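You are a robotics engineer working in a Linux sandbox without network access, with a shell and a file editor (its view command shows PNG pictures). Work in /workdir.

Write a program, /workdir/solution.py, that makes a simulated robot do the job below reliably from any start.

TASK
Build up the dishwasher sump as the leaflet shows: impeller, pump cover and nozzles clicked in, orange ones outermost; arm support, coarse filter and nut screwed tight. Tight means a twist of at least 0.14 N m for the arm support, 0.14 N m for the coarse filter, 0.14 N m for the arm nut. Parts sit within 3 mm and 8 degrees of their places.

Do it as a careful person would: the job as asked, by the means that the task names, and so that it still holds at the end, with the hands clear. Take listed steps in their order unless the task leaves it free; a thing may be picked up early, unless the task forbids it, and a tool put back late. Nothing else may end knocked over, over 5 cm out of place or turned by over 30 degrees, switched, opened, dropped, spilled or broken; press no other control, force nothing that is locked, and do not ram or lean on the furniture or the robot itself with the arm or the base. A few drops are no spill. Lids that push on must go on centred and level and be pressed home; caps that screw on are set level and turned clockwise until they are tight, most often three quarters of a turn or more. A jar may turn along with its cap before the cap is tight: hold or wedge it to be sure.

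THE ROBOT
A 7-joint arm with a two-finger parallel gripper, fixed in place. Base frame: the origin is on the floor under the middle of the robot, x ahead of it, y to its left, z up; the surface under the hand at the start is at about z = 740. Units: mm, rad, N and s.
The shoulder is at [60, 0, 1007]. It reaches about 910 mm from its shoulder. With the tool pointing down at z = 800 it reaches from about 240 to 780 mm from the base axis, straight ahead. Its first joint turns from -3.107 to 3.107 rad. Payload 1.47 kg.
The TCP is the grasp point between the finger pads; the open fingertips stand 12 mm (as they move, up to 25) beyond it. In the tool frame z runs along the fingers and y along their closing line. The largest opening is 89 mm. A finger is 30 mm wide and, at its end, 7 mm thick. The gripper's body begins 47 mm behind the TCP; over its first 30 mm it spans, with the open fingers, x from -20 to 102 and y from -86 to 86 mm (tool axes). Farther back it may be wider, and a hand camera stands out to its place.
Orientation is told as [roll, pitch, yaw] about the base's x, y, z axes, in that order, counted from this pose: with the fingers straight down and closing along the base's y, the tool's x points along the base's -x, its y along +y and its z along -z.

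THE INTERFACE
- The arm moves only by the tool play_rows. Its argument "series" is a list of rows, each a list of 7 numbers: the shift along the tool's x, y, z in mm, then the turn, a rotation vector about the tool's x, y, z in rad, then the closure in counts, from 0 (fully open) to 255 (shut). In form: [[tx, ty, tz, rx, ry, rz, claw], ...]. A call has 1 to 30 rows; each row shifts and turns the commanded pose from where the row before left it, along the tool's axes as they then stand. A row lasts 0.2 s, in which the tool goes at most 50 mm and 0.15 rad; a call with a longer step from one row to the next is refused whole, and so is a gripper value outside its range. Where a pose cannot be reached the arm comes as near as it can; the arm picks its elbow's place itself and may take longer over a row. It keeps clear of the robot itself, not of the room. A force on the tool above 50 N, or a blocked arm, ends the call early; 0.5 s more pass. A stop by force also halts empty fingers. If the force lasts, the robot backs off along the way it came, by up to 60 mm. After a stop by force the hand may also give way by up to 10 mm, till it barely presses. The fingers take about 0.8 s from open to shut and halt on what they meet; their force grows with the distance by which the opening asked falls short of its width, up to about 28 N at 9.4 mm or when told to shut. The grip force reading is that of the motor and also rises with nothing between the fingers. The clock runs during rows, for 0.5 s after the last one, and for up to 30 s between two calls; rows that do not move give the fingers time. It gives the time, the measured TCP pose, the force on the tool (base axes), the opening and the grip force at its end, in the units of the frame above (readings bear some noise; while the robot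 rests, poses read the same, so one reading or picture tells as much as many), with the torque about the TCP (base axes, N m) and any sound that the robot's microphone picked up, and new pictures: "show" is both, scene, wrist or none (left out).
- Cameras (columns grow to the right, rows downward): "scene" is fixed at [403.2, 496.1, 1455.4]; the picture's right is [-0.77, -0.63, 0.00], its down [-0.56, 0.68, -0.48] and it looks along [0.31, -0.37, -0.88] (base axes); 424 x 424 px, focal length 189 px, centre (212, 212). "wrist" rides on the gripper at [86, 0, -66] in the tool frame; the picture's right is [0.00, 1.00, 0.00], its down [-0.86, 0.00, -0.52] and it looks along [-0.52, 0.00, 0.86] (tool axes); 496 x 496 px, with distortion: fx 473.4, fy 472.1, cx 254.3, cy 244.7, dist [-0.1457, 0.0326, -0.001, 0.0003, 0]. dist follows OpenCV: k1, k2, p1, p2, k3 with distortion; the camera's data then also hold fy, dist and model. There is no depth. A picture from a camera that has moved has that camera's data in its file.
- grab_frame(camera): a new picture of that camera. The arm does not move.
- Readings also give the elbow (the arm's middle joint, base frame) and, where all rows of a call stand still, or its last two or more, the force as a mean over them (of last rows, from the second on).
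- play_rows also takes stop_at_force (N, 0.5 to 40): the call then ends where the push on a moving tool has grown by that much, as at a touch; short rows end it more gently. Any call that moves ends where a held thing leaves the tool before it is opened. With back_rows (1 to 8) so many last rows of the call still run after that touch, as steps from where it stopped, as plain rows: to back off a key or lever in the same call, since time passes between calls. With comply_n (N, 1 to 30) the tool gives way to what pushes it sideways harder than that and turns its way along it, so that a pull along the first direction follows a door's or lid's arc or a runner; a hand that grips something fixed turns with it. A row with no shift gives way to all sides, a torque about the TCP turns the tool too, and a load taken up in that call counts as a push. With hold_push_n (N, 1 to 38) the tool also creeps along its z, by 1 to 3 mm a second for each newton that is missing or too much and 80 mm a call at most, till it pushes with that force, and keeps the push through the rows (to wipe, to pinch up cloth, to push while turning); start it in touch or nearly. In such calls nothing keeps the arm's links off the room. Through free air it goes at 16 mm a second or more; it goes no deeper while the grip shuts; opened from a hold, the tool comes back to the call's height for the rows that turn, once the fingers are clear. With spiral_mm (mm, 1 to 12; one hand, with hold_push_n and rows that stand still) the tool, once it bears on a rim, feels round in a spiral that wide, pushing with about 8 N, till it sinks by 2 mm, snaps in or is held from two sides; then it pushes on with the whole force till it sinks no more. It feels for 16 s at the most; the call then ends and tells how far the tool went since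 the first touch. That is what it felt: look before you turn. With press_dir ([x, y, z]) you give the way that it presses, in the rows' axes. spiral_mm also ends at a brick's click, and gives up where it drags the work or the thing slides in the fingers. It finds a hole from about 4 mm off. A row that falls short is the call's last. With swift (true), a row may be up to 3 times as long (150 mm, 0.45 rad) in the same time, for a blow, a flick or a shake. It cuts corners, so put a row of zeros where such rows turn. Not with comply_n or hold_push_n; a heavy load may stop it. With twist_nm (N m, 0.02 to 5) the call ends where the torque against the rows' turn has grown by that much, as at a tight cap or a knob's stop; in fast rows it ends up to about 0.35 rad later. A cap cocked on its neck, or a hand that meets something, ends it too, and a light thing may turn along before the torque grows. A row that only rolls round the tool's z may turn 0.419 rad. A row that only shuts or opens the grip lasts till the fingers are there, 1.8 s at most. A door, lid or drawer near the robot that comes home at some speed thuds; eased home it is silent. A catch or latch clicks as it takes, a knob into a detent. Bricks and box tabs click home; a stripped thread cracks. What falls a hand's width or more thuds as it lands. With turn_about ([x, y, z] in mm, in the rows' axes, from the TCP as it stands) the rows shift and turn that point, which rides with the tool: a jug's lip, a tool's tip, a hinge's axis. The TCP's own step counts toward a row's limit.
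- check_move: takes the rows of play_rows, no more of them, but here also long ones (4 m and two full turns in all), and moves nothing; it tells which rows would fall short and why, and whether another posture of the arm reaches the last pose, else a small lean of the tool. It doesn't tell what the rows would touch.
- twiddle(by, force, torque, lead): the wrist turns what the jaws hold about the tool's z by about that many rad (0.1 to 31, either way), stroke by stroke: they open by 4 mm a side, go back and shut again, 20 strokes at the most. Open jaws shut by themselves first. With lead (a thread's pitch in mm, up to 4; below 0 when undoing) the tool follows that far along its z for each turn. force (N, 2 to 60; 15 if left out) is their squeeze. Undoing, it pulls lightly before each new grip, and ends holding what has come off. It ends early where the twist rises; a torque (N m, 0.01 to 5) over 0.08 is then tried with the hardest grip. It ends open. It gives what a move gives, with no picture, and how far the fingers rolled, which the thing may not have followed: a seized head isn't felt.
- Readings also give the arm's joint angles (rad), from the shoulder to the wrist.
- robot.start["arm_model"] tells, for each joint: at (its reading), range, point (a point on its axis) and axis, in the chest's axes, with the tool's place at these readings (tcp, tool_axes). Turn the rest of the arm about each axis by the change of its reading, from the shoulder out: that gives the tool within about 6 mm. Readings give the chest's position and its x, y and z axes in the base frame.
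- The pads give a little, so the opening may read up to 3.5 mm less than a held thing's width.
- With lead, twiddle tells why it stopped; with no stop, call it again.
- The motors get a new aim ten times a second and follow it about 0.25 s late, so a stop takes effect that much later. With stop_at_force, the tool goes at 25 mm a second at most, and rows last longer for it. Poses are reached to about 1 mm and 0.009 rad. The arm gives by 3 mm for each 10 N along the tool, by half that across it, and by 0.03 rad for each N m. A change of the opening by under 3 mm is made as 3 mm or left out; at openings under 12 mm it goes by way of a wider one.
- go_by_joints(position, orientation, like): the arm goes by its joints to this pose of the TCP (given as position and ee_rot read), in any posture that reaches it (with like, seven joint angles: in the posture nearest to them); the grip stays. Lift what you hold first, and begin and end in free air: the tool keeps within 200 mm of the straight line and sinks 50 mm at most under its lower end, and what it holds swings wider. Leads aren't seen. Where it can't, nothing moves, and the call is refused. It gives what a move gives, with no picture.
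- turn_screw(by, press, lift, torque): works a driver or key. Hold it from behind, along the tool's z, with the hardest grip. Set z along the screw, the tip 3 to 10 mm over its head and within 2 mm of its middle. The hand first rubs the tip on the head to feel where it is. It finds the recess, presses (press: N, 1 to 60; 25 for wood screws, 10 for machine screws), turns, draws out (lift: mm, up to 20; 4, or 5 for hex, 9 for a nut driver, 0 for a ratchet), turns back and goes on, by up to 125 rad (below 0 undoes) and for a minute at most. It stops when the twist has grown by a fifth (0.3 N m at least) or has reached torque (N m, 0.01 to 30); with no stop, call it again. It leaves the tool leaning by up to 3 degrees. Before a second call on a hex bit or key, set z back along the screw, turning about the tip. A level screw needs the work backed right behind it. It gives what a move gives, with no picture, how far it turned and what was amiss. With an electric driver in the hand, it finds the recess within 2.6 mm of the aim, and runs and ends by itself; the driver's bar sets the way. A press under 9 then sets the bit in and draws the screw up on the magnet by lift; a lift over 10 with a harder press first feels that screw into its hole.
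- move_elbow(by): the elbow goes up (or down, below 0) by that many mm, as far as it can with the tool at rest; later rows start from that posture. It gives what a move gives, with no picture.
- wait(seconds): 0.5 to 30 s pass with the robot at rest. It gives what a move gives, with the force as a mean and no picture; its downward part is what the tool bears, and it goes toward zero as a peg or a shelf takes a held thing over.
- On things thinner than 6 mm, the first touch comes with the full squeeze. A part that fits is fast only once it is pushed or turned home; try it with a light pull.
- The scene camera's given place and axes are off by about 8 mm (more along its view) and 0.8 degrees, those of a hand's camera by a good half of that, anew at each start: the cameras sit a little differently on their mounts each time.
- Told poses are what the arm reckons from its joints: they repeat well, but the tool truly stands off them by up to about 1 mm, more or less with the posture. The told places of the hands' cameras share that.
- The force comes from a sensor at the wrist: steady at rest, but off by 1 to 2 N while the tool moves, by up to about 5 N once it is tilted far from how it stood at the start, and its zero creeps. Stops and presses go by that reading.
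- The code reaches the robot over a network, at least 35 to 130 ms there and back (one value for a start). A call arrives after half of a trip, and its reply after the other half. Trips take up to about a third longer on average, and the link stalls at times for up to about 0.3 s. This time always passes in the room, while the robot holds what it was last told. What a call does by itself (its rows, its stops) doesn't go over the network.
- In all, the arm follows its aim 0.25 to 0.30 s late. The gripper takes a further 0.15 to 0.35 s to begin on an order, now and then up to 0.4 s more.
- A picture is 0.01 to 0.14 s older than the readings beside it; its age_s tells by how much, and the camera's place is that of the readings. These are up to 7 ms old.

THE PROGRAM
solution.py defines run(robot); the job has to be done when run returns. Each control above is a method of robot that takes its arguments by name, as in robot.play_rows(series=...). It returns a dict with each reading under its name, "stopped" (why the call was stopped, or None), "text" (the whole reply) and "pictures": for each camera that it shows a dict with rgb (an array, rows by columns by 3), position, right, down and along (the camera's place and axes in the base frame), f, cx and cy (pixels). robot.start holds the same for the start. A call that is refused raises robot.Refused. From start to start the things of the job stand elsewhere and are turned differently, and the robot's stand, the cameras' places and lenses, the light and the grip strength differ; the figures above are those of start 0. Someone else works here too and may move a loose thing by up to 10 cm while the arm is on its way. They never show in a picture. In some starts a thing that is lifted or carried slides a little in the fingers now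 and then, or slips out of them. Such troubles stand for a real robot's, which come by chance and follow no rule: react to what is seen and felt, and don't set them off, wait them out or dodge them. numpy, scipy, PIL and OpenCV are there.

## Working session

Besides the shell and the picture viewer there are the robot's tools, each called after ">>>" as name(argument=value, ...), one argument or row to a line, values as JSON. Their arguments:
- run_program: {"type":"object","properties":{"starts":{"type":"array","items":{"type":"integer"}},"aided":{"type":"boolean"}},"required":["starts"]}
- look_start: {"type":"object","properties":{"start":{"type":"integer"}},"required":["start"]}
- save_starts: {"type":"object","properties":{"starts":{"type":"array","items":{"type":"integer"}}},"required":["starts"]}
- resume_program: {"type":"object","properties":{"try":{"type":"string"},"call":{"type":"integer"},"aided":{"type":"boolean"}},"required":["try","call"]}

Start 0 reads:
t: 0.0
position: [446.6, -124.1, 1006.8]
ee_rot: [0.0, -0.002, 0.0]
force: [0.0, 0.0, 0.0]
ft_torque: [0.0, 0.0, 0.0]
width: 88.9
grasp_force: 0.0
joint angles: [-0.764, -0.262, 0.41, 2.175, 0.112, 1.208, 2.735]
elbow: [53.1, 34.9, 1302.0]
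chest position: [0.1, 0.1, 1007.0]
chest axes: [[1.0, 0.0, 0.0], [0.0, 1.0, 0.0], [0.0, 0.0, 1.0]]
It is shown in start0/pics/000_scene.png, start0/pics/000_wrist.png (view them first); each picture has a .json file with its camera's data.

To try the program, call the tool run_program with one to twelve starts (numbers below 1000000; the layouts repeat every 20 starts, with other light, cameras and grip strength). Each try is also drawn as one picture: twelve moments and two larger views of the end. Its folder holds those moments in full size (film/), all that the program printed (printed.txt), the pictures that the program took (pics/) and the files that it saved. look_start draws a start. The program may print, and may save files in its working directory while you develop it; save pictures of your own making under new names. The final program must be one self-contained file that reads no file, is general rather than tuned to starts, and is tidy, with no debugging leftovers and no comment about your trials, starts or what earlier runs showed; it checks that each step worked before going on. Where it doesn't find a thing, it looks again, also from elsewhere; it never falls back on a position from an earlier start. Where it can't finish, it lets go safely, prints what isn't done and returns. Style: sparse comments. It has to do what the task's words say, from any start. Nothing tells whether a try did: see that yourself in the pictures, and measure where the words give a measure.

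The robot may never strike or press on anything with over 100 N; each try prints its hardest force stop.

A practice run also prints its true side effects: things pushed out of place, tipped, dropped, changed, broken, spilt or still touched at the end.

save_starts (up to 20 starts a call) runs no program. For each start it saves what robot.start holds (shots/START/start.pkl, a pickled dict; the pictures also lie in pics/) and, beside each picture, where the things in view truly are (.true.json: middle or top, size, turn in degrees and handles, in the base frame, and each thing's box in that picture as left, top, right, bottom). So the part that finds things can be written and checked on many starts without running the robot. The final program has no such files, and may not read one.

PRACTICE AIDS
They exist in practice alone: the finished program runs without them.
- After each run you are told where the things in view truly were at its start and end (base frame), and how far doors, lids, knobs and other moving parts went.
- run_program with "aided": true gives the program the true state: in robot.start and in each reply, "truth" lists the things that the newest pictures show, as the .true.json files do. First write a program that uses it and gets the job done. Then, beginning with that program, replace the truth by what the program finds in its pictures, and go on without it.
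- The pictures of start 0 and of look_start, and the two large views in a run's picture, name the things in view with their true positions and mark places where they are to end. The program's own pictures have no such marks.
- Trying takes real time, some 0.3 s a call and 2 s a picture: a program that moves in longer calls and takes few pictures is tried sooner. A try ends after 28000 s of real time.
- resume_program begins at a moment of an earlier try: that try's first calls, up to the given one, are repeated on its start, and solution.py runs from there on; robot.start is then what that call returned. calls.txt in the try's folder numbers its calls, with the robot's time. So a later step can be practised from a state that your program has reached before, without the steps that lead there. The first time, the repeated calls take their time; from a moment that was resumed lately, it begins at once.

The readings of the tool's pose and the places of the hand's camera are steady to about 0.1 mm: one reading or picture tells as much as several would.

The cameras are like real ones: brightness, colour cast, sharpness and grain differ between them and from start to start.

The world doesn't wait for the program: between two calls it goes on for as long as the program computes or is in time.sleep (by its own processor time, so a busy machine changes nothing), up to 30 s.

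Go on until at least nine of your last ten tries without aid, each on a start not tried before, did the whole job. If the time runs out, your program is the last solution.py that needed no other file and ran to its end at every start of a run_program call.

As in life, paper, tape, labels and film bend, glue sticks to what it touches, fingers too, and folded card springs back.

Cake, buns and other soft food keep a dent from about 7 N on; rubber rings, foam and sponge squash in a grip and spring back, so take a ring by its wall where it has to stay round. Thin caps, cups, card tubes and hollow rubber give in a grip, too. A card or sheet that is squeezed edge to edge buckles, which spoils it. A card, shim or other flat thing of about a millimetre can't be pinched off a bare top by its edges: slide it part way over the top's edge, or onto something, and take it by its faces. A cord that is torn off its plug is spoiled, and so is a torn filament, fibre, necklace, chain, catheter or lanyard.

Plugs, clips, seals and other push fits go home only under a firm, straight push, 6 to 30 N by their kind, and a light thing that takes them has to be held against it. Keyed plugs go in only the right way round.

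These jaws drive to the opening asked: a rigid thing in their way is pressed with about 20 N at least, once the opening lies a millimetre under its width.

```bash
cd /workdir; ls -laR . | head -50; cat start0/pics/*.json; nproc; free -g; python3 --version; pip list 2>/dev/null
```

```text
.:
total 16
drwxr-xr-x  4 agent agent 4096 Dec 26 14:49 .
drwxr-xr-x 22 root  root  4096 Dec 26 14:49 ..
drwxr-xr-x  2 agent agent 4096 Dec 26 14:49 pics
drwxr-xr-x  3 agent agent 4096 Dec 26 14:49 start0

./pics:
total 8
drwxr-xr-x 2 agent agent 4096 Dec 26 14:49 .
drwxr-xr-x 4 agent agent 4096 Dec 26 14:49 ..

./start0:
total 12
drwxr-xr-x 3 agent agent 4096 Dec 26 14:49 .
drwxr-xr-x 4 agent agent 4096 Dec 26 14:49 ..
drwxr-xr-x 2 agent agent 4096 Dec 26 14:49 pics

./start0/pics:
total 548
drwxr-xr-x 2 agent agent   4096 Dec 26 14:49 .
drwxr-xr-x 3 agent agent   4096 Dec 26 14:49 ..
-rw-r--r-- 1 agent agent    197 Jan  1  1970 000_scene.json
-rw-r--r-- 1 agent agent 264847 Jan  1  1970 000_scene.png
-rw-r--r-- 1 agent agent    272 Jan  1  1970 000_wrist.json
-rw-r--r-- 1 agent agent 274834 Jan  1  1970 000_wrist.png
{"position": [403.2, 496.1, 1455.4], "right": [-0.7734, -0.6339, 0.0], "down": [-0.5556, 0.6778, -0.4815], "along": [0.3052, -0.3724, -0.8764], "f": 188.6, "cx": 212.0, "cy": 212.0, "age_s": 0.048}{"position": [360.7, -124.2, 1072.3], "right": [-0.0001, 1.0, -0.0009], "down": [0.855, 0.0006, 0.5186], "along": [0.5186, -0.0007, -0.855], "f": 473.4, "cx": 254.3, "cy": 244.7, "fy": 472.1, "dist": [-0.1457, 0.0326, -0.001, 0.0003, 0], "model": "radial", "age_s": 0.036}2
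               total        used        free      shared  buff/cache   available
Mem:               3           0           3           0           0           3
Swap:              0           0           0
Python 3.13.15
```

View /workdir/start0/pics/000_scene.png

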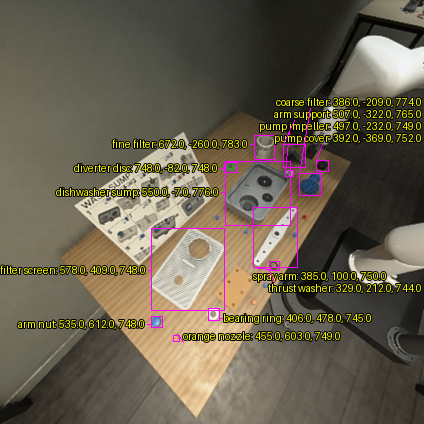

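View /workdir/start0/pics/000_wrist.png

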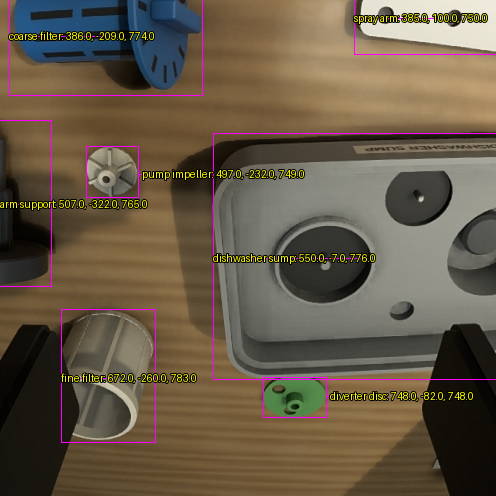

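>>> save_starts(
  starts=[0,1,2,3,4,5,6,7,8,9,10,11,12,13,14,15,16,17,18,19],
)

```text
shots/0: start.pkl, pics/000_scene.true.json, pics/000_wrist.true.json
shots/1: start.pkl, pics/000_scene.true.json, pics/000_wrist.true.json
shots/2: start.pkl, pics/000_scene.true.json, pics/000_wrist.true.json
shots/3: start.pkl, pics/000_scene.true.json, pics/000_wrist.true.json
shots/4: start.pkl, pics/000_scene.true.json, pics/000_wrist.true.json
shots/5: start.pkl, pics/000_scene.true.json, pics/000_wrist.true.json
shots/6: start.pkl, pics/000_scene.true.json, pics/000_wrist.true.json
shots/7: start.pkl, pics/000_scene.true.json, pics/000_wrist.true.json
shots/8: start.pkl, pics/000_scene.true.json, pics/000_wrist.true.json
shots/9: start.pkl, pics/000_scene.true.json, pics/000_wrist.true.json
shots/10: start.pkl, pics/000_scene.true.json, pics/000_wrist.true.json
shots/11: start.pkl, pics/000_scene.true.json, pics/000_wrist.true.json
shots/12: start.pkl, pics/000_scene.true.json, pics/000_wrist.true.json
shots/13: start.pkl, pics/000_scene.true.json, pics/000_wrist.true.json
shots/14: start.pkl, pics/000_scene.true.json, pics/000_wrist.true.json
shots/15: start.pkl, pics/000_scene.true.json, pics/000_wrist.true.json
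shots/16: start.pkl, pics/000_scene.true.json, pics/000_wrist.true.json
shots/17: start.pkl, pics/000_scene.true.json, pics/000_wrist.true.json
shots/18: start.pkl, pics/000_scene.true.json, pics/000_wrist.true.json
shots/19: start.pkl, pics/000_scene.true.json, pics/000_wrist.true.json
```

>>> look_start(
  start=1,
)

```text
t: 0.0
position: [369.7, 279.2, 1107.8]
ee_rot: [0.0, 0.0, 0.0]
force: [0.0, 0.0, 0.0]
ft_torque: [0.0, 0.0, 0.0]
width: 88.7
grasp_force: 0.0
joint angles: [0.693, -0.201, 0.035, 1.85, 0.007, 1.491, -2.414]
elbow: [53.0, -3.1, 1305.2]
chest position: [-0.0, 0.0, 1007.0]
chest axes: [[1.0, 0.0, 0.0], [0.0, 1.0, 0.0], [0.0, 0.0, 1.0]]
pictures: runs/002_start1/pics/000_scene.png, runs/002_start1/pics/000_wrist.png
```

View /workdir/runs/002_start1/pics/000_scene.png

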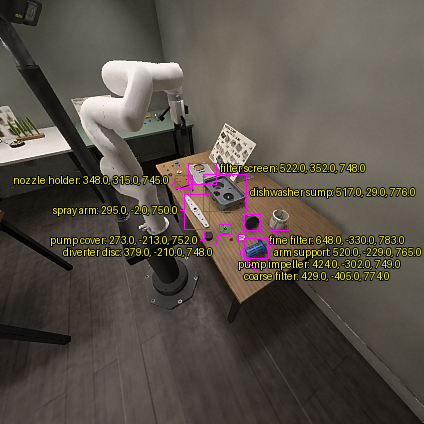

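View /workdir/runs/002_start1/pics/000_wrist.png

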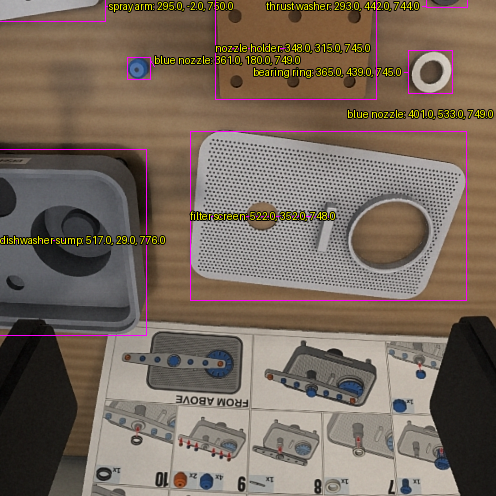

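```bash
cd /workdir; mkdir -p tmp; python3 -c "
import cv2,numpy as np
for cam in ['scene','wrist']:
  for part in range(2):
    ims=[]
    for s in range(part*10,part*10+10):
        im=cv2.imread(f'shots/{s}/pics/000_{cam}.png'); print(s,cam,im.shape)
        im=cv2.resize(im,(496,496)); cv2.putText(im,str(s),(5,25),0,0.9,(0,255,255),2); ims.append(im)
    ims+= [ims[0]*0]*2
    cv2.imwrite(f'tmp/m_{cam}{part}.png',np.vstack([np.hstack(ims[i*4:i*4+4]) for i in range(3)]))
" | tr '\n' ' '
python3 -c "
import json,pickle
for s in range(20):
    d=pickle.load(open(f'/workdir/shots/{s}/start.pkl','rb'))
    T={}
    for c in ['scene','wrist']:
        for t in json.load(open(f'/workdir/shots/{s}/pics/000_{c}.true.json'))['things']:
            T[(t['name'],tuple(t['centre']))]=t
    print(s,d['position'],d['ee_rot'],d['chest position'], d['wrist']['f'],d['wrist']['dist'], d['scene']['position'], d['scene']['f'])
    print('    ','; '.join('%s %s y%d t%d'%(k[0],[int(x) for x in k[1]],t['yaw'],t['tilt']) for k,t in sorted(T.items())))
"
```

```text
0 scene (424, 424, 3) 1 scene (424, 424, 3) 2 scene (424, 424, 3) 3 scene (424, 424, 3) 4 scene (424, 424, 3) 5 scene (424, 424, 3) 6 scene (424, 424, 3) 7 scene (424, 424, 3) 8 scene (424, 424, 3) 9 scene (424, 424, 3) 10 scene (424, 424, 3) 11 scene (424, 424, 3) 12 scene (424, 424, 3) 13 scene (424, 424, 3) 14 scene (424, 424, 3) 15 scene (424, 424, 3) 16 scene (424, 424, 3) 17 scene (424, 424, 3) 18 scene (424, 424, 3) 19 scene (424, 424, 3) 0 wrist (496, 496, 3) 1 wrist (496, 496, 3) 2 wrist (496, 496, 3) 3 wrist (496, 496, 3) 4 wrist (496, 496, 3) 5 wrist (496, 496, 3) 6 wrist (496, 496, 3) 7 wrist (496, 496, 3) 8 wrist (496, 496, 3) 9 wrist (496, 496, 3) 10 wrist (496, 496, 3) 11 wrist (496, 496, 3) 12 wrist (496, 496, 3)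 13 wrist (496, 496, 3) 14 wrist (496, 496, 3) 15 wrist (496, 496, 3) 16 wrist (496, 496, 3) 17 wrist (496, 496, 3) 18 wrist (496, 496, 3) 19 wrist (496, 496, 3) Traceback (most recent call last):
  File "<string>", line 9, in <module>
    print(s,d['position'],d['ee_rot'],d['chest position'], d['wrist']['f'],d['wrist']['dist'], d['scene']['position'], d['scene']['f'])
                                                           ~^^^^^^^^^
KeyError: 'wrist'
```

View /workdir/tmp/m_scene0.png

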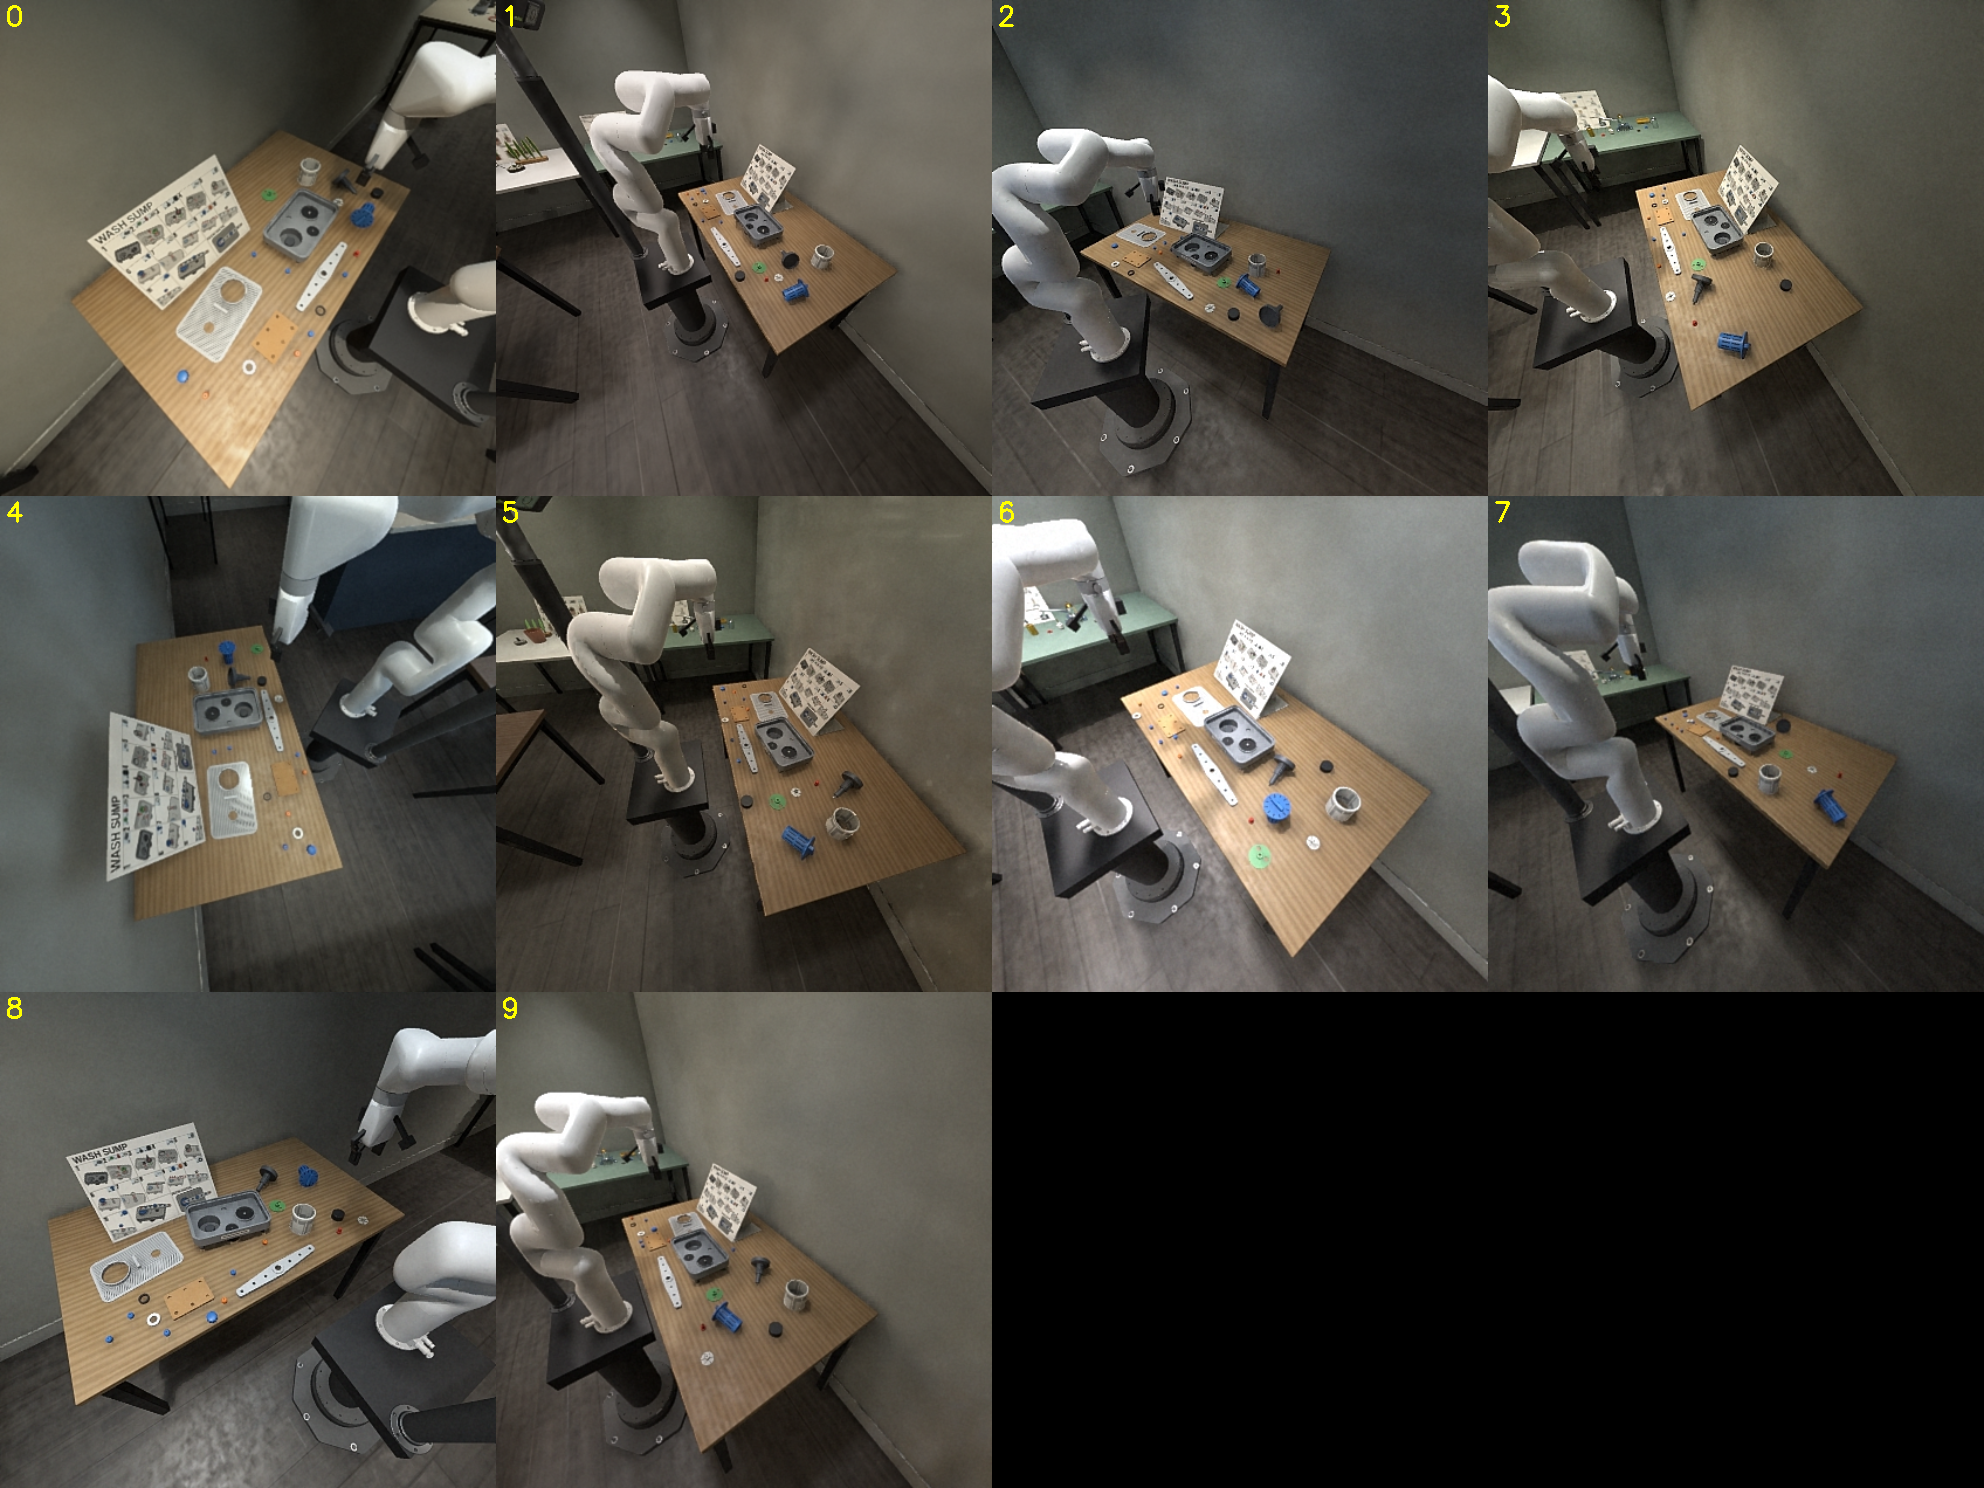

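View /workdir/tmp/m_wrist0.png

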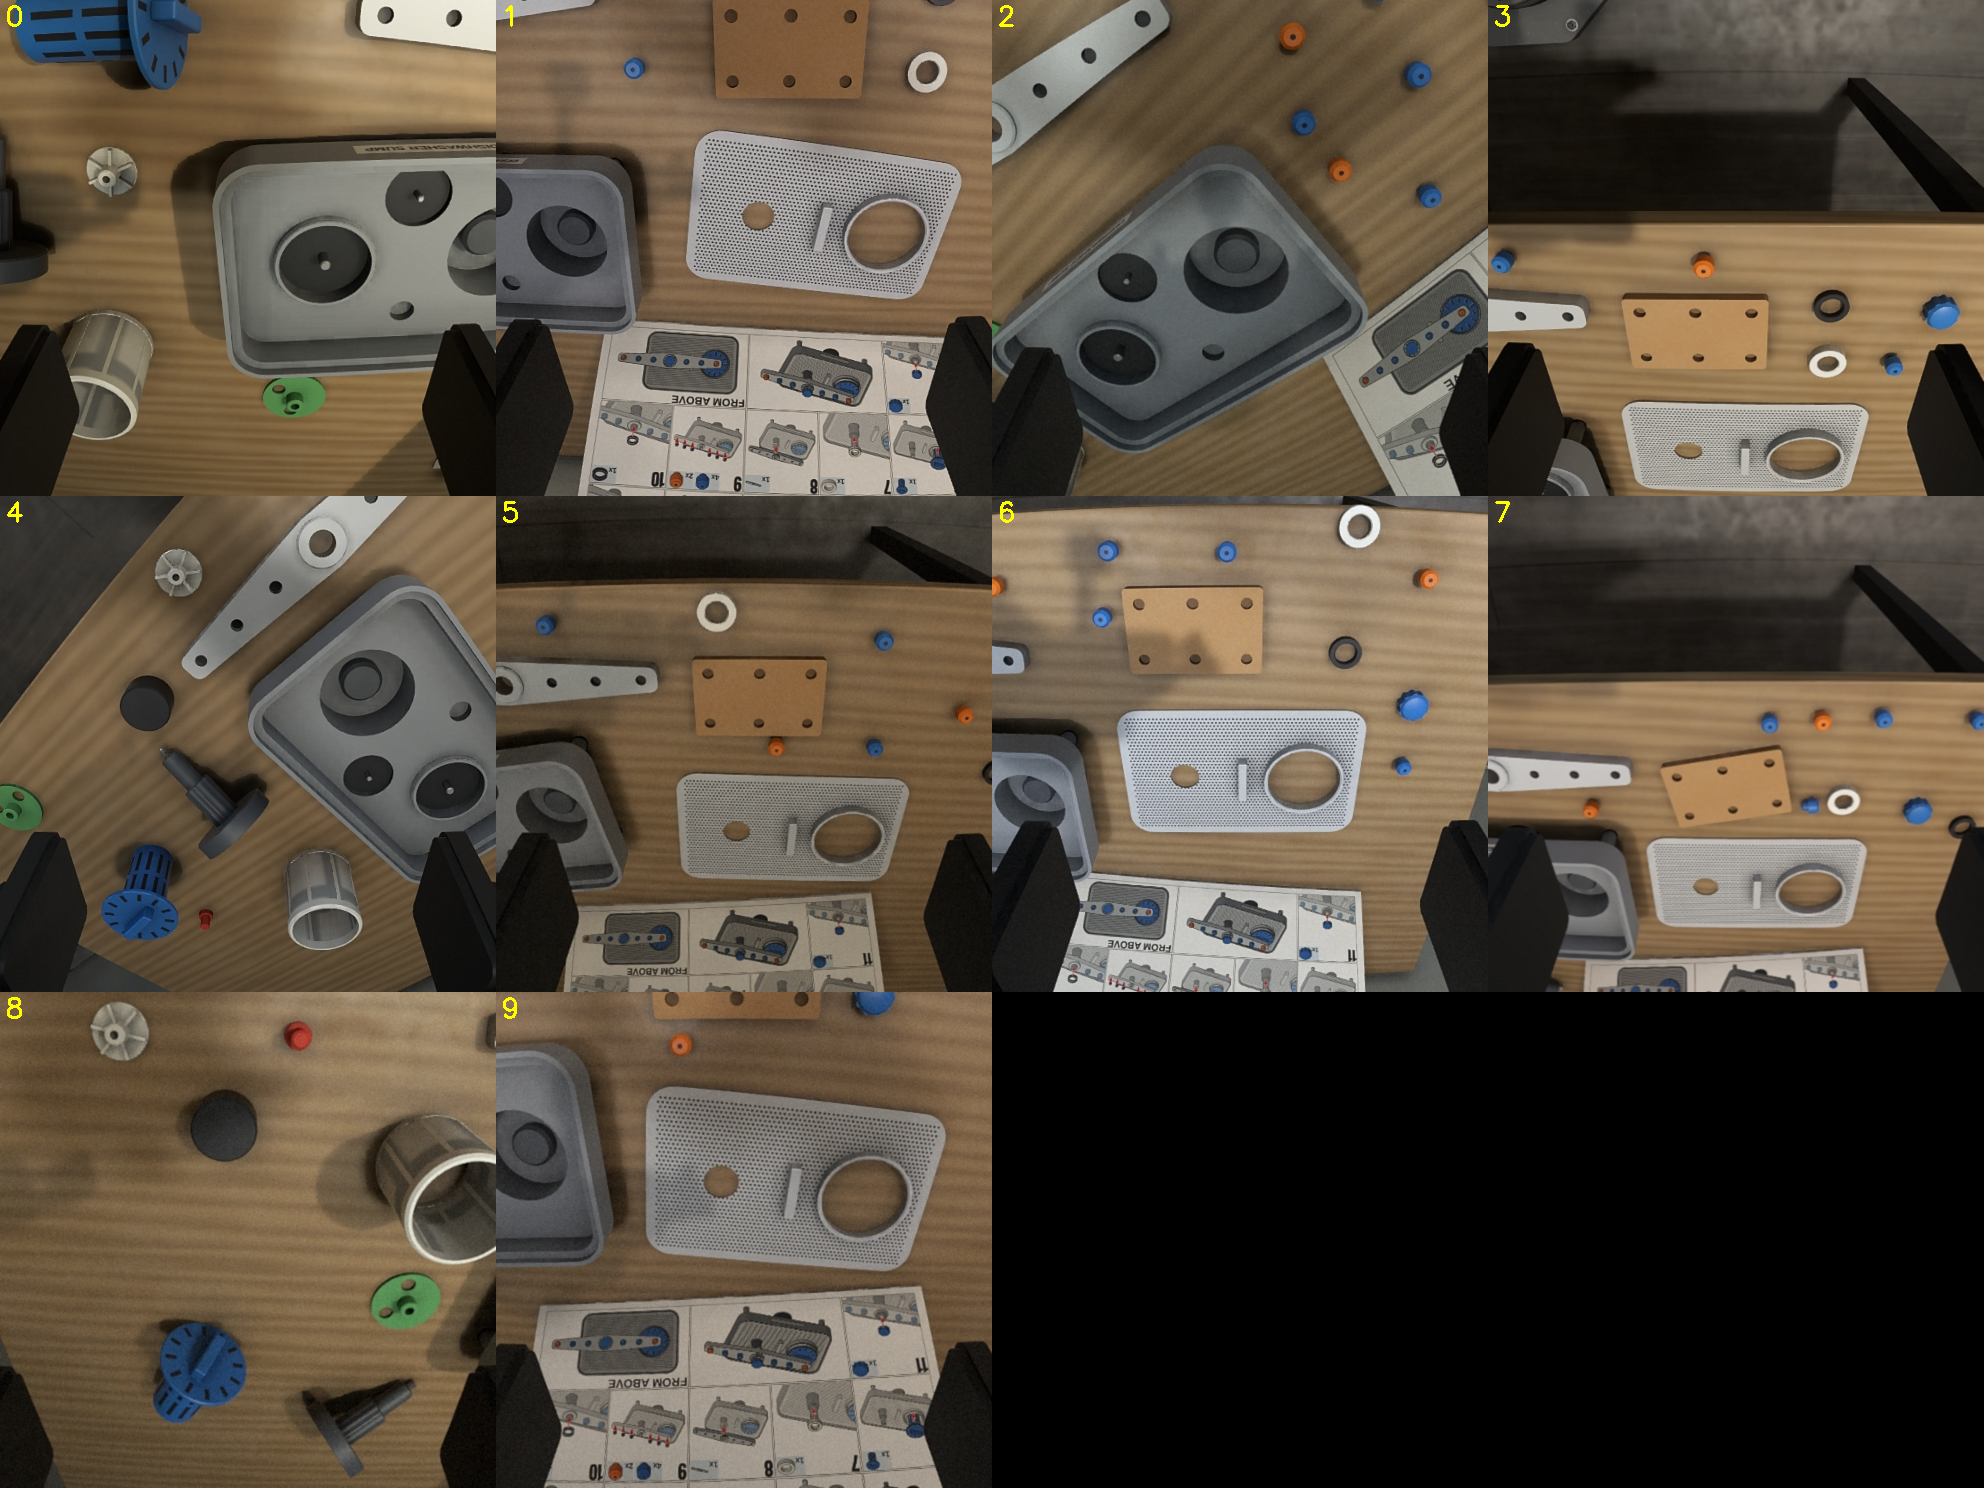

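```bash
cd /workdir; python3 -c "
import json,pickle
for s in range(20):
    d=pickle.load(open(f'/workdir/shots/{s}/start.pkl','rb'))
    T={}
    for c in ['scene','wrist']:
        for t in json.load(open(f'/workdir/shots/{s}/pics/000_{c}.true.json'))['things']:
            T[(t['name'],tuple(t['centre']))]=t
    w=d['pictures']['wrist']
    print(s,d['position'],d['ee_rot'],d['chest position'], w['f'],w['dist'])
    print('    ','; '.join('%s %s y%d%s'%(k[0].replace('dishwasher ',''),','.join(str(int(x)) for x in k[1]),t['yaw'],(' t%d'%t['tilt']) if t['tilt'] else '') for k,t in sorted(T.items())))
S={}
for s in range(20):
    for c in ['scene','wrist']:
        for t in json.load(open(f'/workdir/shots/{s}/pics/000_{c}.true.json'))['things']:
            S.setdefault(t['name'],set()).add((tuple(t['size']),tuple(t.keys())))
for k,v in S.items(): print(k,set(x[0] for x in v), set(y for x in v for y in x[1])-{'name','centre','size','yaw','tilt','foot_top_z','box'})
"
```

```text
0 [446.6, -124.1, 1006.8] [0.0, -0.002, 0.0] [0.1, 0.1, 1007.0] 473.4 [-0.1457  0.0326 -0.001   0.0003  0.    ]
     arm nut 535,612,748 y-34; arm support 507,-322,765 y175 t111; bearing ring 406,478,745 y11; coarse filter 386,-209,774 y-144 t78; sump 550,-7,776 y-88; diverter disc 748,-82,748 y-129; filter screen 578,409,748 y97; fine filter 672,-260,783 y63; orange nozzle 455,603,749 y170; pump cover 392,-369,752 y-138; pump impeller 497,-232,749 y-127; spray arm 385,100,750 y-90; thrust washer 329,212,744 y9
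1 [369.7, 279.2, 1107.8] [0.0, 0.0, 0.0] [-0.0, 0.0, 1007.0] 473.4 [-0.1457  0.0326 -0.001   0.0003  0.    ]
     arm support 520,-229,765 y73 t111; bearing ring 365,439,745 y-88; blue nozzle 361,180,749 y179; blue nozzle 401,533,749 y-76; coarse filter 429,-405,774 y-130 t78; sump 517,29,776 y-93; diverter disc 379,-210,748 y97; filter screen 522,352,748 y-98; fine filter 648,-330,783 y-164; nozzle holder 348,315,745 y-90; pump cover 273,-213,752 y-23; pump impeller 424,-302,749 y1; spray arm 295,-2,750 y-90; thrust washer 293,442,744 y-19
2 [261.7, 451.7, 1022.4] [0.0, 0.0, 0.0] [-0.1, 0.0, 1007.1] 473.4 [-0.1457  0.0326 -0.001   0.0003  0.    ]
     arm support 662,-39,765 y-16 t111; blue nozzle 182,532,749 y-21; blue nozzle 238,567,749 y153; blue nozzle 274,488,749 y-139; blue nozzle 331,592,749 y-163; coarse filter 594,107,774 y14 t78; sump 428,386,776 y-51; diverter disc 502,184,748 y-45; filter screen 92,711,748 y136; fine filter 668,211,783 y-101; nozzle holder 94,468,745 y-45; orange nozzle 214,478,749 y-99; orange nozzle 310,518,749 y157; pump cover 503,-1,752 y-150; pump impeller 418,60,749 y145; spray arm 272,259,750 y120
3 [190.5, 455.6, 1011.9] [0.002, 0.0, -0.002] [0.0, -0.0, 1007.0] 473.4 [-0.1457  0.0326 -0.001   0.0003  0.    ]
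     arm nut 373,639,748 y63; arm support 423,-115,765 y-131 t111; bearing ring 434,540,745 y-79; blue nozzle 315,252,749 y163; blue nozzle 436,604,749 y-160; coarse filter 471,-350,774 y-160 t78; sump 613,159,776 y92; diverter disc 466,20,748 y176; filter screen 585,459,748 y-91; fine filter 738,-85,783 y90; nozzle holder 398,415,745 y-90; orange nozzle 319,425,749 y-30; pump cover 758,-242,752 y-57; pump impeller 316,-79,749 y133; spray arm 371,161,750 y-90; thrust washer 367,537,744 y173
4 [378.7, 217.5, 1069.8] [-0.002, 0.0, -0.002] [-0.0, 0.1, 1006.7] 473.4 [-0.1457  0.0326 -0.001   0.0003  0.    ]
     arm nut -34,638,748 y-67; arm support 575,165,765 y-132 t111; bearing ring 31,616,745 y-119; check valve 800,155,752 y18; coarse filter 700,98,791 y-38; sump 513,363,776 y43; diverter disc 621,-53,748 y151; filter screen 302,647,748 y131; fine filter 720,295,783 y-108; pump cover 485,120,752 y-66; pump impeller 369,157,749 y-143; spray arm 343,272,750 y-45
5 [273.7, 355.2, 1108.0] [0.0, 0.0, 0.0] [0.1, -0.1, 1007.2] 473.4 [-0.1457  0.0326 -0.001   0.0003  0.    ]
     arm support 699,-205,765 y-156 t111; bearing ring 309,325,745 y-148; blue nozzle 318,164,749 y78; blue nozzle 334,481,749 y-175; blue nozzle 453,489,749 y-49; coarse filter 442,-349,774 y141 t78; sump 537,66,776 y-81; diverter disc 429,-190,748 y166; filter screen 582,405,748 y-92; fine filter 602,-334,783 y-74; orange nozzle 412,579,749 y75; orange nozzle 452,384,749 y-102; pump cover 312,-169,752 y149; pump impeller 516,-169,749 y-97; spray arm 377,110,750 y-89; thrust washer 492,642,744 y-33
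6 [339.9, 314.2, 1113.3] [0.0, -0.002, 0.0] [-0.1, -0.1, 1006.9] 473.4 [-0.1457  0.0326 -0.001   0.0003  0.    ]
     arm support 593,-220,765 y-164 t111; bearing ring 301,413,745 y26; blue nozzle 321,193,749 y47; blue nozzle 323,298,749 y95; blue nozzle 381,180,749 y137; blue nozzle 551,491,749 y-66; coarse filter 480,-325,791 y-91; sump 580,2,776 y-92; diverter disc 365,-388,748 y-61; filter screen 570,310,748 y-90; fine filter 666,-439,783 y163; orange nozzle 343,480,749 y-85; pump cover 766,-307,752 y-144; pump impeller 519,-458,749 y173; spray arm 412,-61,750 y-94; thrust washer 420,412,744 y-16
7 [277.4, 378.8, 1098.5] [0.0, 0.0, 0.0] [0.0, 0.1, 1007.0] 473.4 [-0.1457  0.0326 -0.001   0.0003  0.    ]
     arm support 893,39,765 y39 t111; bearing ring 527,487,745 y-53; blue nozzle 420,515,749 y-22; blue nozzle 422,615,749 y81; blue nozzle 425,402,749 y60; blue nozzle 533,450,748 y-175 t90; coarse filter 548,-414,774 y-110 t78; sump 650,100,776 y-90; diverter disc 704,-125,748 y75; filter screen 674,391,748 y-91; fine filter 481,-202,783 y143; orange nozzle 423,454,749 y29; pump cover 423,-56,752 y-176; pump impeller 697,-269,749 y-115; spray arm 485,100,750 y-90; thrust washer 573,639,744 y40
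8 [441.0, -140.0, 1030.1] [0.0, 0.0, 0.0] [-0.0, 0.2, 1007.0] 473.4 [-0.1457  0.0326 -0.001   0.0003  0.    ]
     arm nut 356,434,748 y-130; arm support 767,-15,765 y50 t111; bearing ring 436,577,745 y-121; blue nozzle 379,557,749 y115; blue nozzle 443,695,749 y-178; check valve 403,-108,752 y-4; coarse filter 702,-197,774 y-84 t78; sump 643,223,776 y-102; diverter disc 635,3,748 y-176; filter screen 654,561,748 y-84; fine filter 497,-3,783 y-25; pump cover 464,-159,752 y85; pump impeller 399,-229,749 y-106; spray arm 387,182,750 y-86; thrust washer 515,581,744 y170
9 [385.9, 369.3, 1085.4] [-0.002, 0.0, -0.002] [0.0, -0.2, 1007.1] 473.4 [-0.1457  0.0326 -0.001   0.0003  0.    ]
     arm nut 320,472,748 y80; arm support 614,-121,765 y-133 t111; blue nozzle 604,83,749 y179; coarse filter 397,-240,774 y-115 t78; sump 443,112,776 y-89; diverter disc 411,-104,748 y-103; filter screen 491,414,748 y-96; fine filter 654,-299,783 y121; nozzle holder 298,365,745 y-90; orange nozzle 360,320,749 y-99; pump cover 520,-355,752 y107; pump impeller 286,-314,749 y-138; spray arm 279,62,750 y87; sump leaflet 715,358,873 y-86
10 [328.5, -289.6, 1063.5] [0.0, 0.0, 0.0] [-0.1, 0.1, 1007.1] 473.4 [-0.1457  0.0326 -0.001   0.0003  0.    ]
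     arm nut 367,321,748 y124; arm support 776,-192,765 y-63 t111; bearing ring 404,574,745 y-76; coarse filter 637,-250,774 y-24 t78; sump 592,61,776 y-88; diverter disc 443,-296,748 y-77; filter screen 620,360,748 y-90; fine filter 574,-385,783 y24; pump cover 428,-418,752 y-79; pump impeller 508,-170,749 y-90; spray arm 446,35,750 y-87; thrust washer 440,474,744 y90
11 [435.9, -154.4, 1041.4] [0.0, 0.0, 0.0] [0.1, -0.1, 1006.7] 473.4 [-0.1457  0.0326 -0.001   0.0003  0.    ]
     arm nut 287,519,748 y130; arm support 672,-116,765 y4 t111; bearing ring 215,443,745 y-69; coarse filter 426,-271,774 y-58 t78; sump 505,96,776 y-91; diverter disc 403,-117,748 y-45; filter screen 490,418,748 y-95; fine filter 648,-275,783 y119; pump cover 302,-181,752 y-115; spray arm 332,123,750 y-97; thrust washer 211,317,744 y64
12 [361.1, -289.5, 1087.5] [0.0, 0.0, 0.0] [0.1, -0.1, 1007.1] 473.4 [-0.1457  0.0326 -0.001   0.0003  0.    ]
     arm nut 526,540,748 y-132; arm support 629,-289,765 y12 t111; bearing ring 447,417,745 y20; check valve 790,-326,752 y-25; coarse filter 807,-123,774 y-166 t78; sump 616,-4,776 y-90; diverter disc 626,-409,748 y61; filter screen 696,297,748 y87; fine filter 454,-507,783 y171; pump cover 467,-278,752 y-13; pump impeller 633,-190,749 y-49; spray arm 485,0,750 y-90
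13 [437.7, -202.7, 1016.6] [0.0, 0.0, 0.004] [-0.0, 0.1, 1007.0] 473.4 [-0.1457  0.0326 -0.001   0.0003  0.    ]
     arm nut 386,708,748 y176; arm support 768,33,765 y-113 t111; bearing ring 446,751,745 y145; check valve 574,-286,752 y60; coarse filter 467,-187,774 y-37 t78; sump 579,207,776 y-90; diverter disc 584,-83,748 y-131; filter screen 584,533,748 y-96; fine filter 740,-141,783 y115; pump cover 352,-123,752 y-37; pump impeller 629,27,749 y163; spray arm 366,88,750 y-100; thrust washer 430,584,744 y172
14 [462.9, -14.6, 1088.4] [0.0, 0.0, 0.002] [0.1, -0.1, 1007.2] 473.4 [-0.1457  0.0326 -0.001   0.0003  0.    ]
     arm support 848,34,765 y34 t111; check valve 380,-134,752 y36; coarse filter 469,-383,774 y-110 t78; sump 600,100,776 y-90; diverter disc 465,-232,748 y-115; filter screen 601,456,748 y-92; fine filter 747,-187,783 y153; pump cover 543,-138,752 y-11; pump impeller 440,-116,749 y73; spray arm 435,100,750 y-90
15 [472.6, 248.2, 1085.7] [-0.002, 0.0, 0.0] [-0.0, 0.1, 1007.0] 473.4 [-0.1457  0.0326 -0.001   0.0003  0.    ]
     arm support 790,-118,765 y-53 t111; blue nozzle 417,156,749 y134; blue nozzle 431,237,749 y-17; blue nozzle 540,334,749 y-91; check valve 584,-292,752 y35; coarse filter 600,-176,774 y-17 t78; sump 665,144,776 y-104; diverter disc 637,-63,748 y-92; filter screen 689,487,748 y-84; fine filter 711,-298,783 y142; nozzle holder 498,415,745 y-90; pump cover 467,-88,752 y175; pump impeller 461,-183,749 y-54; spray arm 485,150,750 y-90
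16 [389.9, 364.7, 1070.5] [0.0, 0.0, 0.0] [-0.0, 0.1, 1007.0] 473.4 [-0.1457  0.0326 -0.001   0.0003  0.    ]
     arm support 678,-22,765 y33 t111; bearing ring 372,584,745 y-82; blue nozzle 327,272,749 y-50; blue nozzle 327,515,749 y156; coarse filter 389,-284,774 y-127 t78; sump 567,196,776 y-89; diverter disc 370,-126,748 y133; filter screen 570,510,748 y-90; fine filter 744,-179,783 y147; nozzle holder 398,465,745 y-90; orange nozzle 449,223,749 y93; pump cover 531,-28,752 y-65; pump impeller 322,159,749 y178; spray arm 385,200,750 y-90; thrust washer 322,359,744 y-156
17 [435.6, 232.8, 1015.1] [0.0, 0.0, 0.0] [0.1, 0.0, 1007.0] 473.4 [-0.1457  0.0326 -0.001   0.0003  0.    ]
     arm nut 525,462,748 y-37; arm support 703,-288,765 y34 t111; bearing ring 356,337,745 y162; coarse filter 378,-312,791 y-76; sump 486,-4,776 y-6; diverter disc 401,-174,748 y-100; filter screen 513,276,748 y-93; fine filter 701,-448,783 y-117; nozzle holder 348,215,745 y-90; pump cover 340,-492,752 y156; pump impeller 558,-527,749 y39; spray arm 282,-147,750 y89; sump leaflet 788,33,873 y-92
18 [386.6, 95.0, 1055.3] [0.0, 0.0, 0.0] [0.2, 0.1, 1006.8] 473.4 [-0.1457  0.0326 -0.001   0.0003  0.    ]
     arm support 600,-362,765 y129 t111; blue nozzle 628,150,749 y133; coarse filter 451,-287,774 y-91 t78; sump 480,24,776 y91; diverter disc 486,-457,748 y167; filter screen 527,368,748 y-87; fine filter 626,-214,783 y176; nozzle holder 348,315,745 y-90; orange nozzle 406,231,749 y163; pump cover 325,-192,752 y-156; pump impeller 381,-442,749 y-42; spray arm 345,50,750 y89
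19 [372.6, -10.6, 1087.9] [0.0, 0.0, -0.002] [-0.1, -0.0, 1007.1] 473.4 [-0.1457  0.0326 -0.001   0.0003  0.    ]
     arm nut 284,471,748 y-1; arm support 425,-196,765 y-151 t111; bearing ring 402,427,745 y-3; coarse filter 335,-486,774 y-75 t78; sump 554,34,776 y-89; diverter disc 301,-218,748 y-167; filter screen 553,385,748 y-96; fine filter 677,-379,783 y106; pump cover 250,-101,752 y-125; spray arm 349,48,750 y-95; thrust washer 315,555,744 y-84
dishwasher sump {(280.0, 180.0, 73.0)} set()
diverter disc {(65.0, 65.0, 16.0)} set()
filter screen {(270.0, 170.0, 17.0)} set()
fine filter {(80.0, 80.0, 86.0)} set()
bearing ring {(36.0, 36.0, 10.0)} set()
spray arm {(312.0, 48.0, 20.0)} set()
thrust washer {(32.0, 32.0, 8.0)} set()
pump impeller {(39.0, 39.0, 18.0)} set()
pump cover {(47.0, 47.0, 25.0)} set()
arm support {(84.0, 84.0, 113.0)} set()
coarse filter {(82.0, 82.0, 101.0)} set()
orange nozzle {(17.0, 17.0, 19.0)} set()
arm nut {(32.0, 32.0, 17.0)} set()
blue nozzle {(17.0, 17.0, 19.0)} set()
nozzle holder {(130.0, 85.0, 10.0)} set()
check valve {(19.0, 19.0, 24.0)} set()
sump leaflet {(420.0, 193.0, 265.0)} set()
```

```bash
cd /workdir; mkdir -p dev; cat > dev/lib0.py <<'EOF'
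import numpy as np, cv2, pickle, json, time
from scipy.spatial.transform import Rotation as Rot
R0 = np.diag([-1.0, 1.0, -1.0])
def rpy(r, p, y): return Rot.from_euler('xyz', [r, p, y]).as_matrix() @ R0
def rv(v): return Rot.from_rotvec(v).as_matrix()
CAM_P = np.array([86., 0, -66])
CAM_R = np.array([[0, 1, 0], [-0.855, 0, -0.5186], [-0.5186, 0, 0.855]]).T
class Arm:
    def __init__(s, robot):
        s.r = robot; s.claw = 0; s.take(robot.start); s.n = 0
    def take(s, o):
        s.o = o; s.p = np.array(o['position'], float); s.R = rpy(*o['ee_rot']); return o
    def rows(s, p, R, step=50, turn=0.15):
        w = Rot.from_matrix(s.R.T @ R).as_rotvec(); d = np.asarray(p, float) - s.p
        n = max(1, int(np.ceil(max(np.linalg.norm(d) / step, np.linalg.norm(w) / turn) * 1.001)))
        return [[*map(float, (s.R @ rv(w * i / n)).T @ d / n), *map(float, w / n), int(s.claw)] for i in range(n)]
    def play(s, rows, **k):
        for i in range(0, len(rows), 30):
            o = s.take(s.r.play_rows(series=rows[i:i + 30], **k))
            if o['stopped']: print('STOP', o['stopped']); break
        return o
    def go(s, p, R=None, step=50, turn=0.15, **k):
        R = s.R if R is None else R
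        o = s.play(s.rows(p, R, step, turn), **k)
        print('go', np.round(p, 1), '->', o['position'], 'dR', np.round(Rot.from_matrix(s.R.T @ R).as_rotvec(), 3), 'F', o['force'], 't', o['t'])
        return o
    def grip(s, c):
        s.claw = c; o = s.play([[0, 0, 0, 0, 0, 0, int(c)]]); print('grip', c, o['width'], o['grasp_force']); return o
    def look(s, target, R, dist, name=None):
        along = R @ CAM_R[:, 2]; cam = np.asarray(target, float) - along * dist
        s.go(cam - R @ CAM_P, R)
        return s.snap(name)
    def snap(s, name=None):
        o = s.r.grab_frame(camera='wrist'); s.n += 1
        pic = o['pictures']['wrist']
        pickle.dump(dict(pic=pic, p=s.p, R=s.R, truth=o.get('truth')), open('%s.pkl' % (name or 'v%03d' % s.n), 'wb'))
        return o
EOF
cat dev/lib0.py - > solution.py <<'EOF'
def run(robot):
    a = Arm(robot)
    print(robot.start.keys()); print(robot.start.get('truth'))
    c = np.array([715, 358, 873.])
    yaw = np.radians(4)
    R = rpy(0, -0.42, yaw)
    o = a.look(c, R, 520)
    print(o.keys(), o['text'])
    up = rv([0,0,yaw]) @ np.array([0.57, 0, 0.82]); left = rv([0,0,yaw]) @ np.array([0, 1., 0])
    for v in (70, -20, -90):
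        for u in (140, 47, -47, -140):
            a.look(c + up * v + left * u, R, 190)
    print(a.o['text'])
EOF
```

```text
(no output)
```

>>> run_program(
  starts=[9],
  aided=true,
)

```text
start 9: the program ran to its end; ended at 21 s after 26 calls; force stops 0; side effects: none; picture: runs/003_start9/film.png
truly, at the start (base frame, mm): dishwasher sump middle [443.0, 112.0, 776.0], turned -89.0 degrees; diverter disc middle [411.0, -104.0, 748.0], turned -103.0 degrees; filter screen middle [491.0, 414.0, 748.0], turned -96.0 degrees; fine filter middle [654.0, -299.0, 783.0], turned 121.0 degrees; spray arm middle [279.0, 62.0, 750.0], turned 87.0 degrees; pump impeller middle [286.0, -314.0, 749.0], turned -138.0 degrees; pump cover middle [520.0, -355.0, 752.0], turned 107.0 degrees; arm support middle [614.0, -121.0, 765.0], turned -133.0 degrees; coarse filter middle [397.0, -240.0, 774.0], turned -115.0 degrees; orange nozzle middle [360.0, 320.0, 749.0], turned -99.0 degrees; blue nozzle middle [604.0, 83.0, 749.0], turned 179.0 degrees; arm nut middle [320.0, 472.0, 748.0], turned 80.0 degrees; nozzle holder middle [298.0, 365.0, 745.0], turned -90.0 degrees; sump leaflet middle [715.0, 358.0, 873.0], turned -86.0 degrees
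truly, at the end (base frame, mm): dishwasher sump middle [443.0, 112.0, 776.0], turned -89.0 degrees; diverter disc middle [411.0, -104.0, 748.0], turned -103.0 degrees; filter screen middle [491.0, 414.0, 748.0], turned -96.0 degrees; fine filter middle [654.0, -299.0, 783.0], turned 121.0 degrees; spray arm middle [279.0, 62.0, 750.0], turned 87.0 degrees; pump impeller middle [286.0, -314.0, 749.0], turned -138.0 degrees; pump cover middle [520.0, -355.0, 752.0], turned 107.0 degrees; arm support middle [614.0, -121.0, 765.0], turned -133.0 degrees; coarse filter middle [397.0, -240.0, 774.0], turned -115.0 degrees; sump leaflet middle [715.0, 358.0, 873.0], turned -86.0 degrees; nozzle holder middle [298.0, 365.0, 745.0], turned -90.0 degrees
ge nozzle', 'centre': [360.0, 320.0, 749.0], 'size': [17.0, 17.0, 19.0], 'yaw': -99.0, 'tilt': 0, 'foot_top_z': [740.0, 759.0]}, {'name': 'blue nozzle', 'centre': [604.0, 83.0, 749.0], 'size': [17.0, 17.0, 19.0], 'yaw': 179.0, 'tilt': 0, 'foot_top_z': [740.0, 759.0]}, {'name': 'arm nut', 'centre': [320.0, 472.0, 748.0], 'size': [32.0, 32.0, 17.0], 'yaw': 80.0, 'tilt': 0, 'foot_top_z': [740.0, 757.0]}, {'name': 'nozzle holder', 'centre': [298.0, 365.0, 745.0], 'size': [130.0, 85.0, 10.0], 'yaw': -90.0, 'tilt': 0, 'foot_top_z': [740.0, 750.0]}, {'name': 'sump leaflet', 'centre': [715.0, 358.0, 873.0], 'size': [420.0, 193.0, 265.0], 'yaw': -86.0, 'tilt': 0, 'foot_top_z': [740.0, 1005.0]}]
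go [ 393.7  335.5 1143.8] -> [393.8, 335.3, 1142.9] dR [0.003 0.001 0.003] F [0.1, 0.3, -0.1] t 1.2
dict_keys(['stopped', 'text', 'taken', 'truth', 'pictures']) taken
go [ 694.4  496.9 1013.4] -> [655.8, 474.4, 1029.4] dR [ 0.    -0.001 -0.006] F [-0.1, 0.0, 0.2] t 3.9
go [ 700.9  404.1 1013.4] -> [699.7, 406.0, 1014.1] dR [0.    0.001 0.   ] F [0.2, 0.0, -0.2] t 5.9
go [ 707.4  310.4 1013.4] -> [708.6, 309.3, 1013.2] dR [-0.002  0.001  0.   ] F [0.3, -0.9, -0.3] t 7.1
go [ 713.9  217.6 1013.4] -> [714.8, 218.0, 1013.1] dR [-0.001 -0.001  0.003] F [-0.1, 0.1, -0.2] t 9.0
go [643.2 493.3 939.6] -> [643.3, 492.3, 942.3] dR [-0.002  0.002  0.   ] F [0.6, -0.3, 1.0] t 10.9
go [649.7 400.5 939.6] -> [649.0, 401.0, 936.9] dR [ 0.005 -0.001  0.   ] F [0.0, -0.2, -0.1] t 12.2
go [656.3 306.8 939.6] -> [655.4, 308.2, 939.2] dR [ 0.    -0.003  0.003] F [-0.1, -0.1, 0.1] t 14.1
go [662.7 214.  939.6] -> [662.3, 213.4, 940.1] dR [0.002 0.004 0.   ] F [0.1, -0.3, -0.3] t 15.3
go [603.4 490.5 882.2] -> [605.2, 491.2, 882.5] dR [-0.004  0.003 -0.003] F [0.3, -0.1, 0.5] t 17.2
go [609.9 397.8 882.2] -> [608.8, 397.8, 880.8] dR [ 0.    -0.001  0.   ] F [0.1, -0.4, -0.1] t 18.5
go [616.5 304.  882.2] -> [617.4, 303.5, 882.3] dR [-0.003 -0.003  0.002] F [-0.2, -0.3, -0.1] t 19.7
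go [622.9 211.2 882.2] -> [623.4, 210.7, 882.3] dR [ 0.002  0.002 -0.002] F [0.0, -0.3, -0.1] t 21.0
t: 21.0
position: [623.4, 210.7, 882.3]
ee_rot: [0.003, -0.422, 0.068]
force: [0.0, -0.3, -0.1]
ft_torque: [0.02, -0.02, 0.0]
width: 88.8
grasp_force: 0.1
joint angles: [0.278, 0.316, 0.096, 2.042, -0.382, 0.403, -2.525]
elbow: [194.1, 43.1, 1269.1]
joints allow a turn about the tool's z of: [6.283, -0.873]
chest position: [0.0, -0.3, 1007.1]
chest axes: [[1.0, -0.0001, 0.0], [0.0001, 1.0, 0.0001], [0.0, -0.0001, 1.0]]
```

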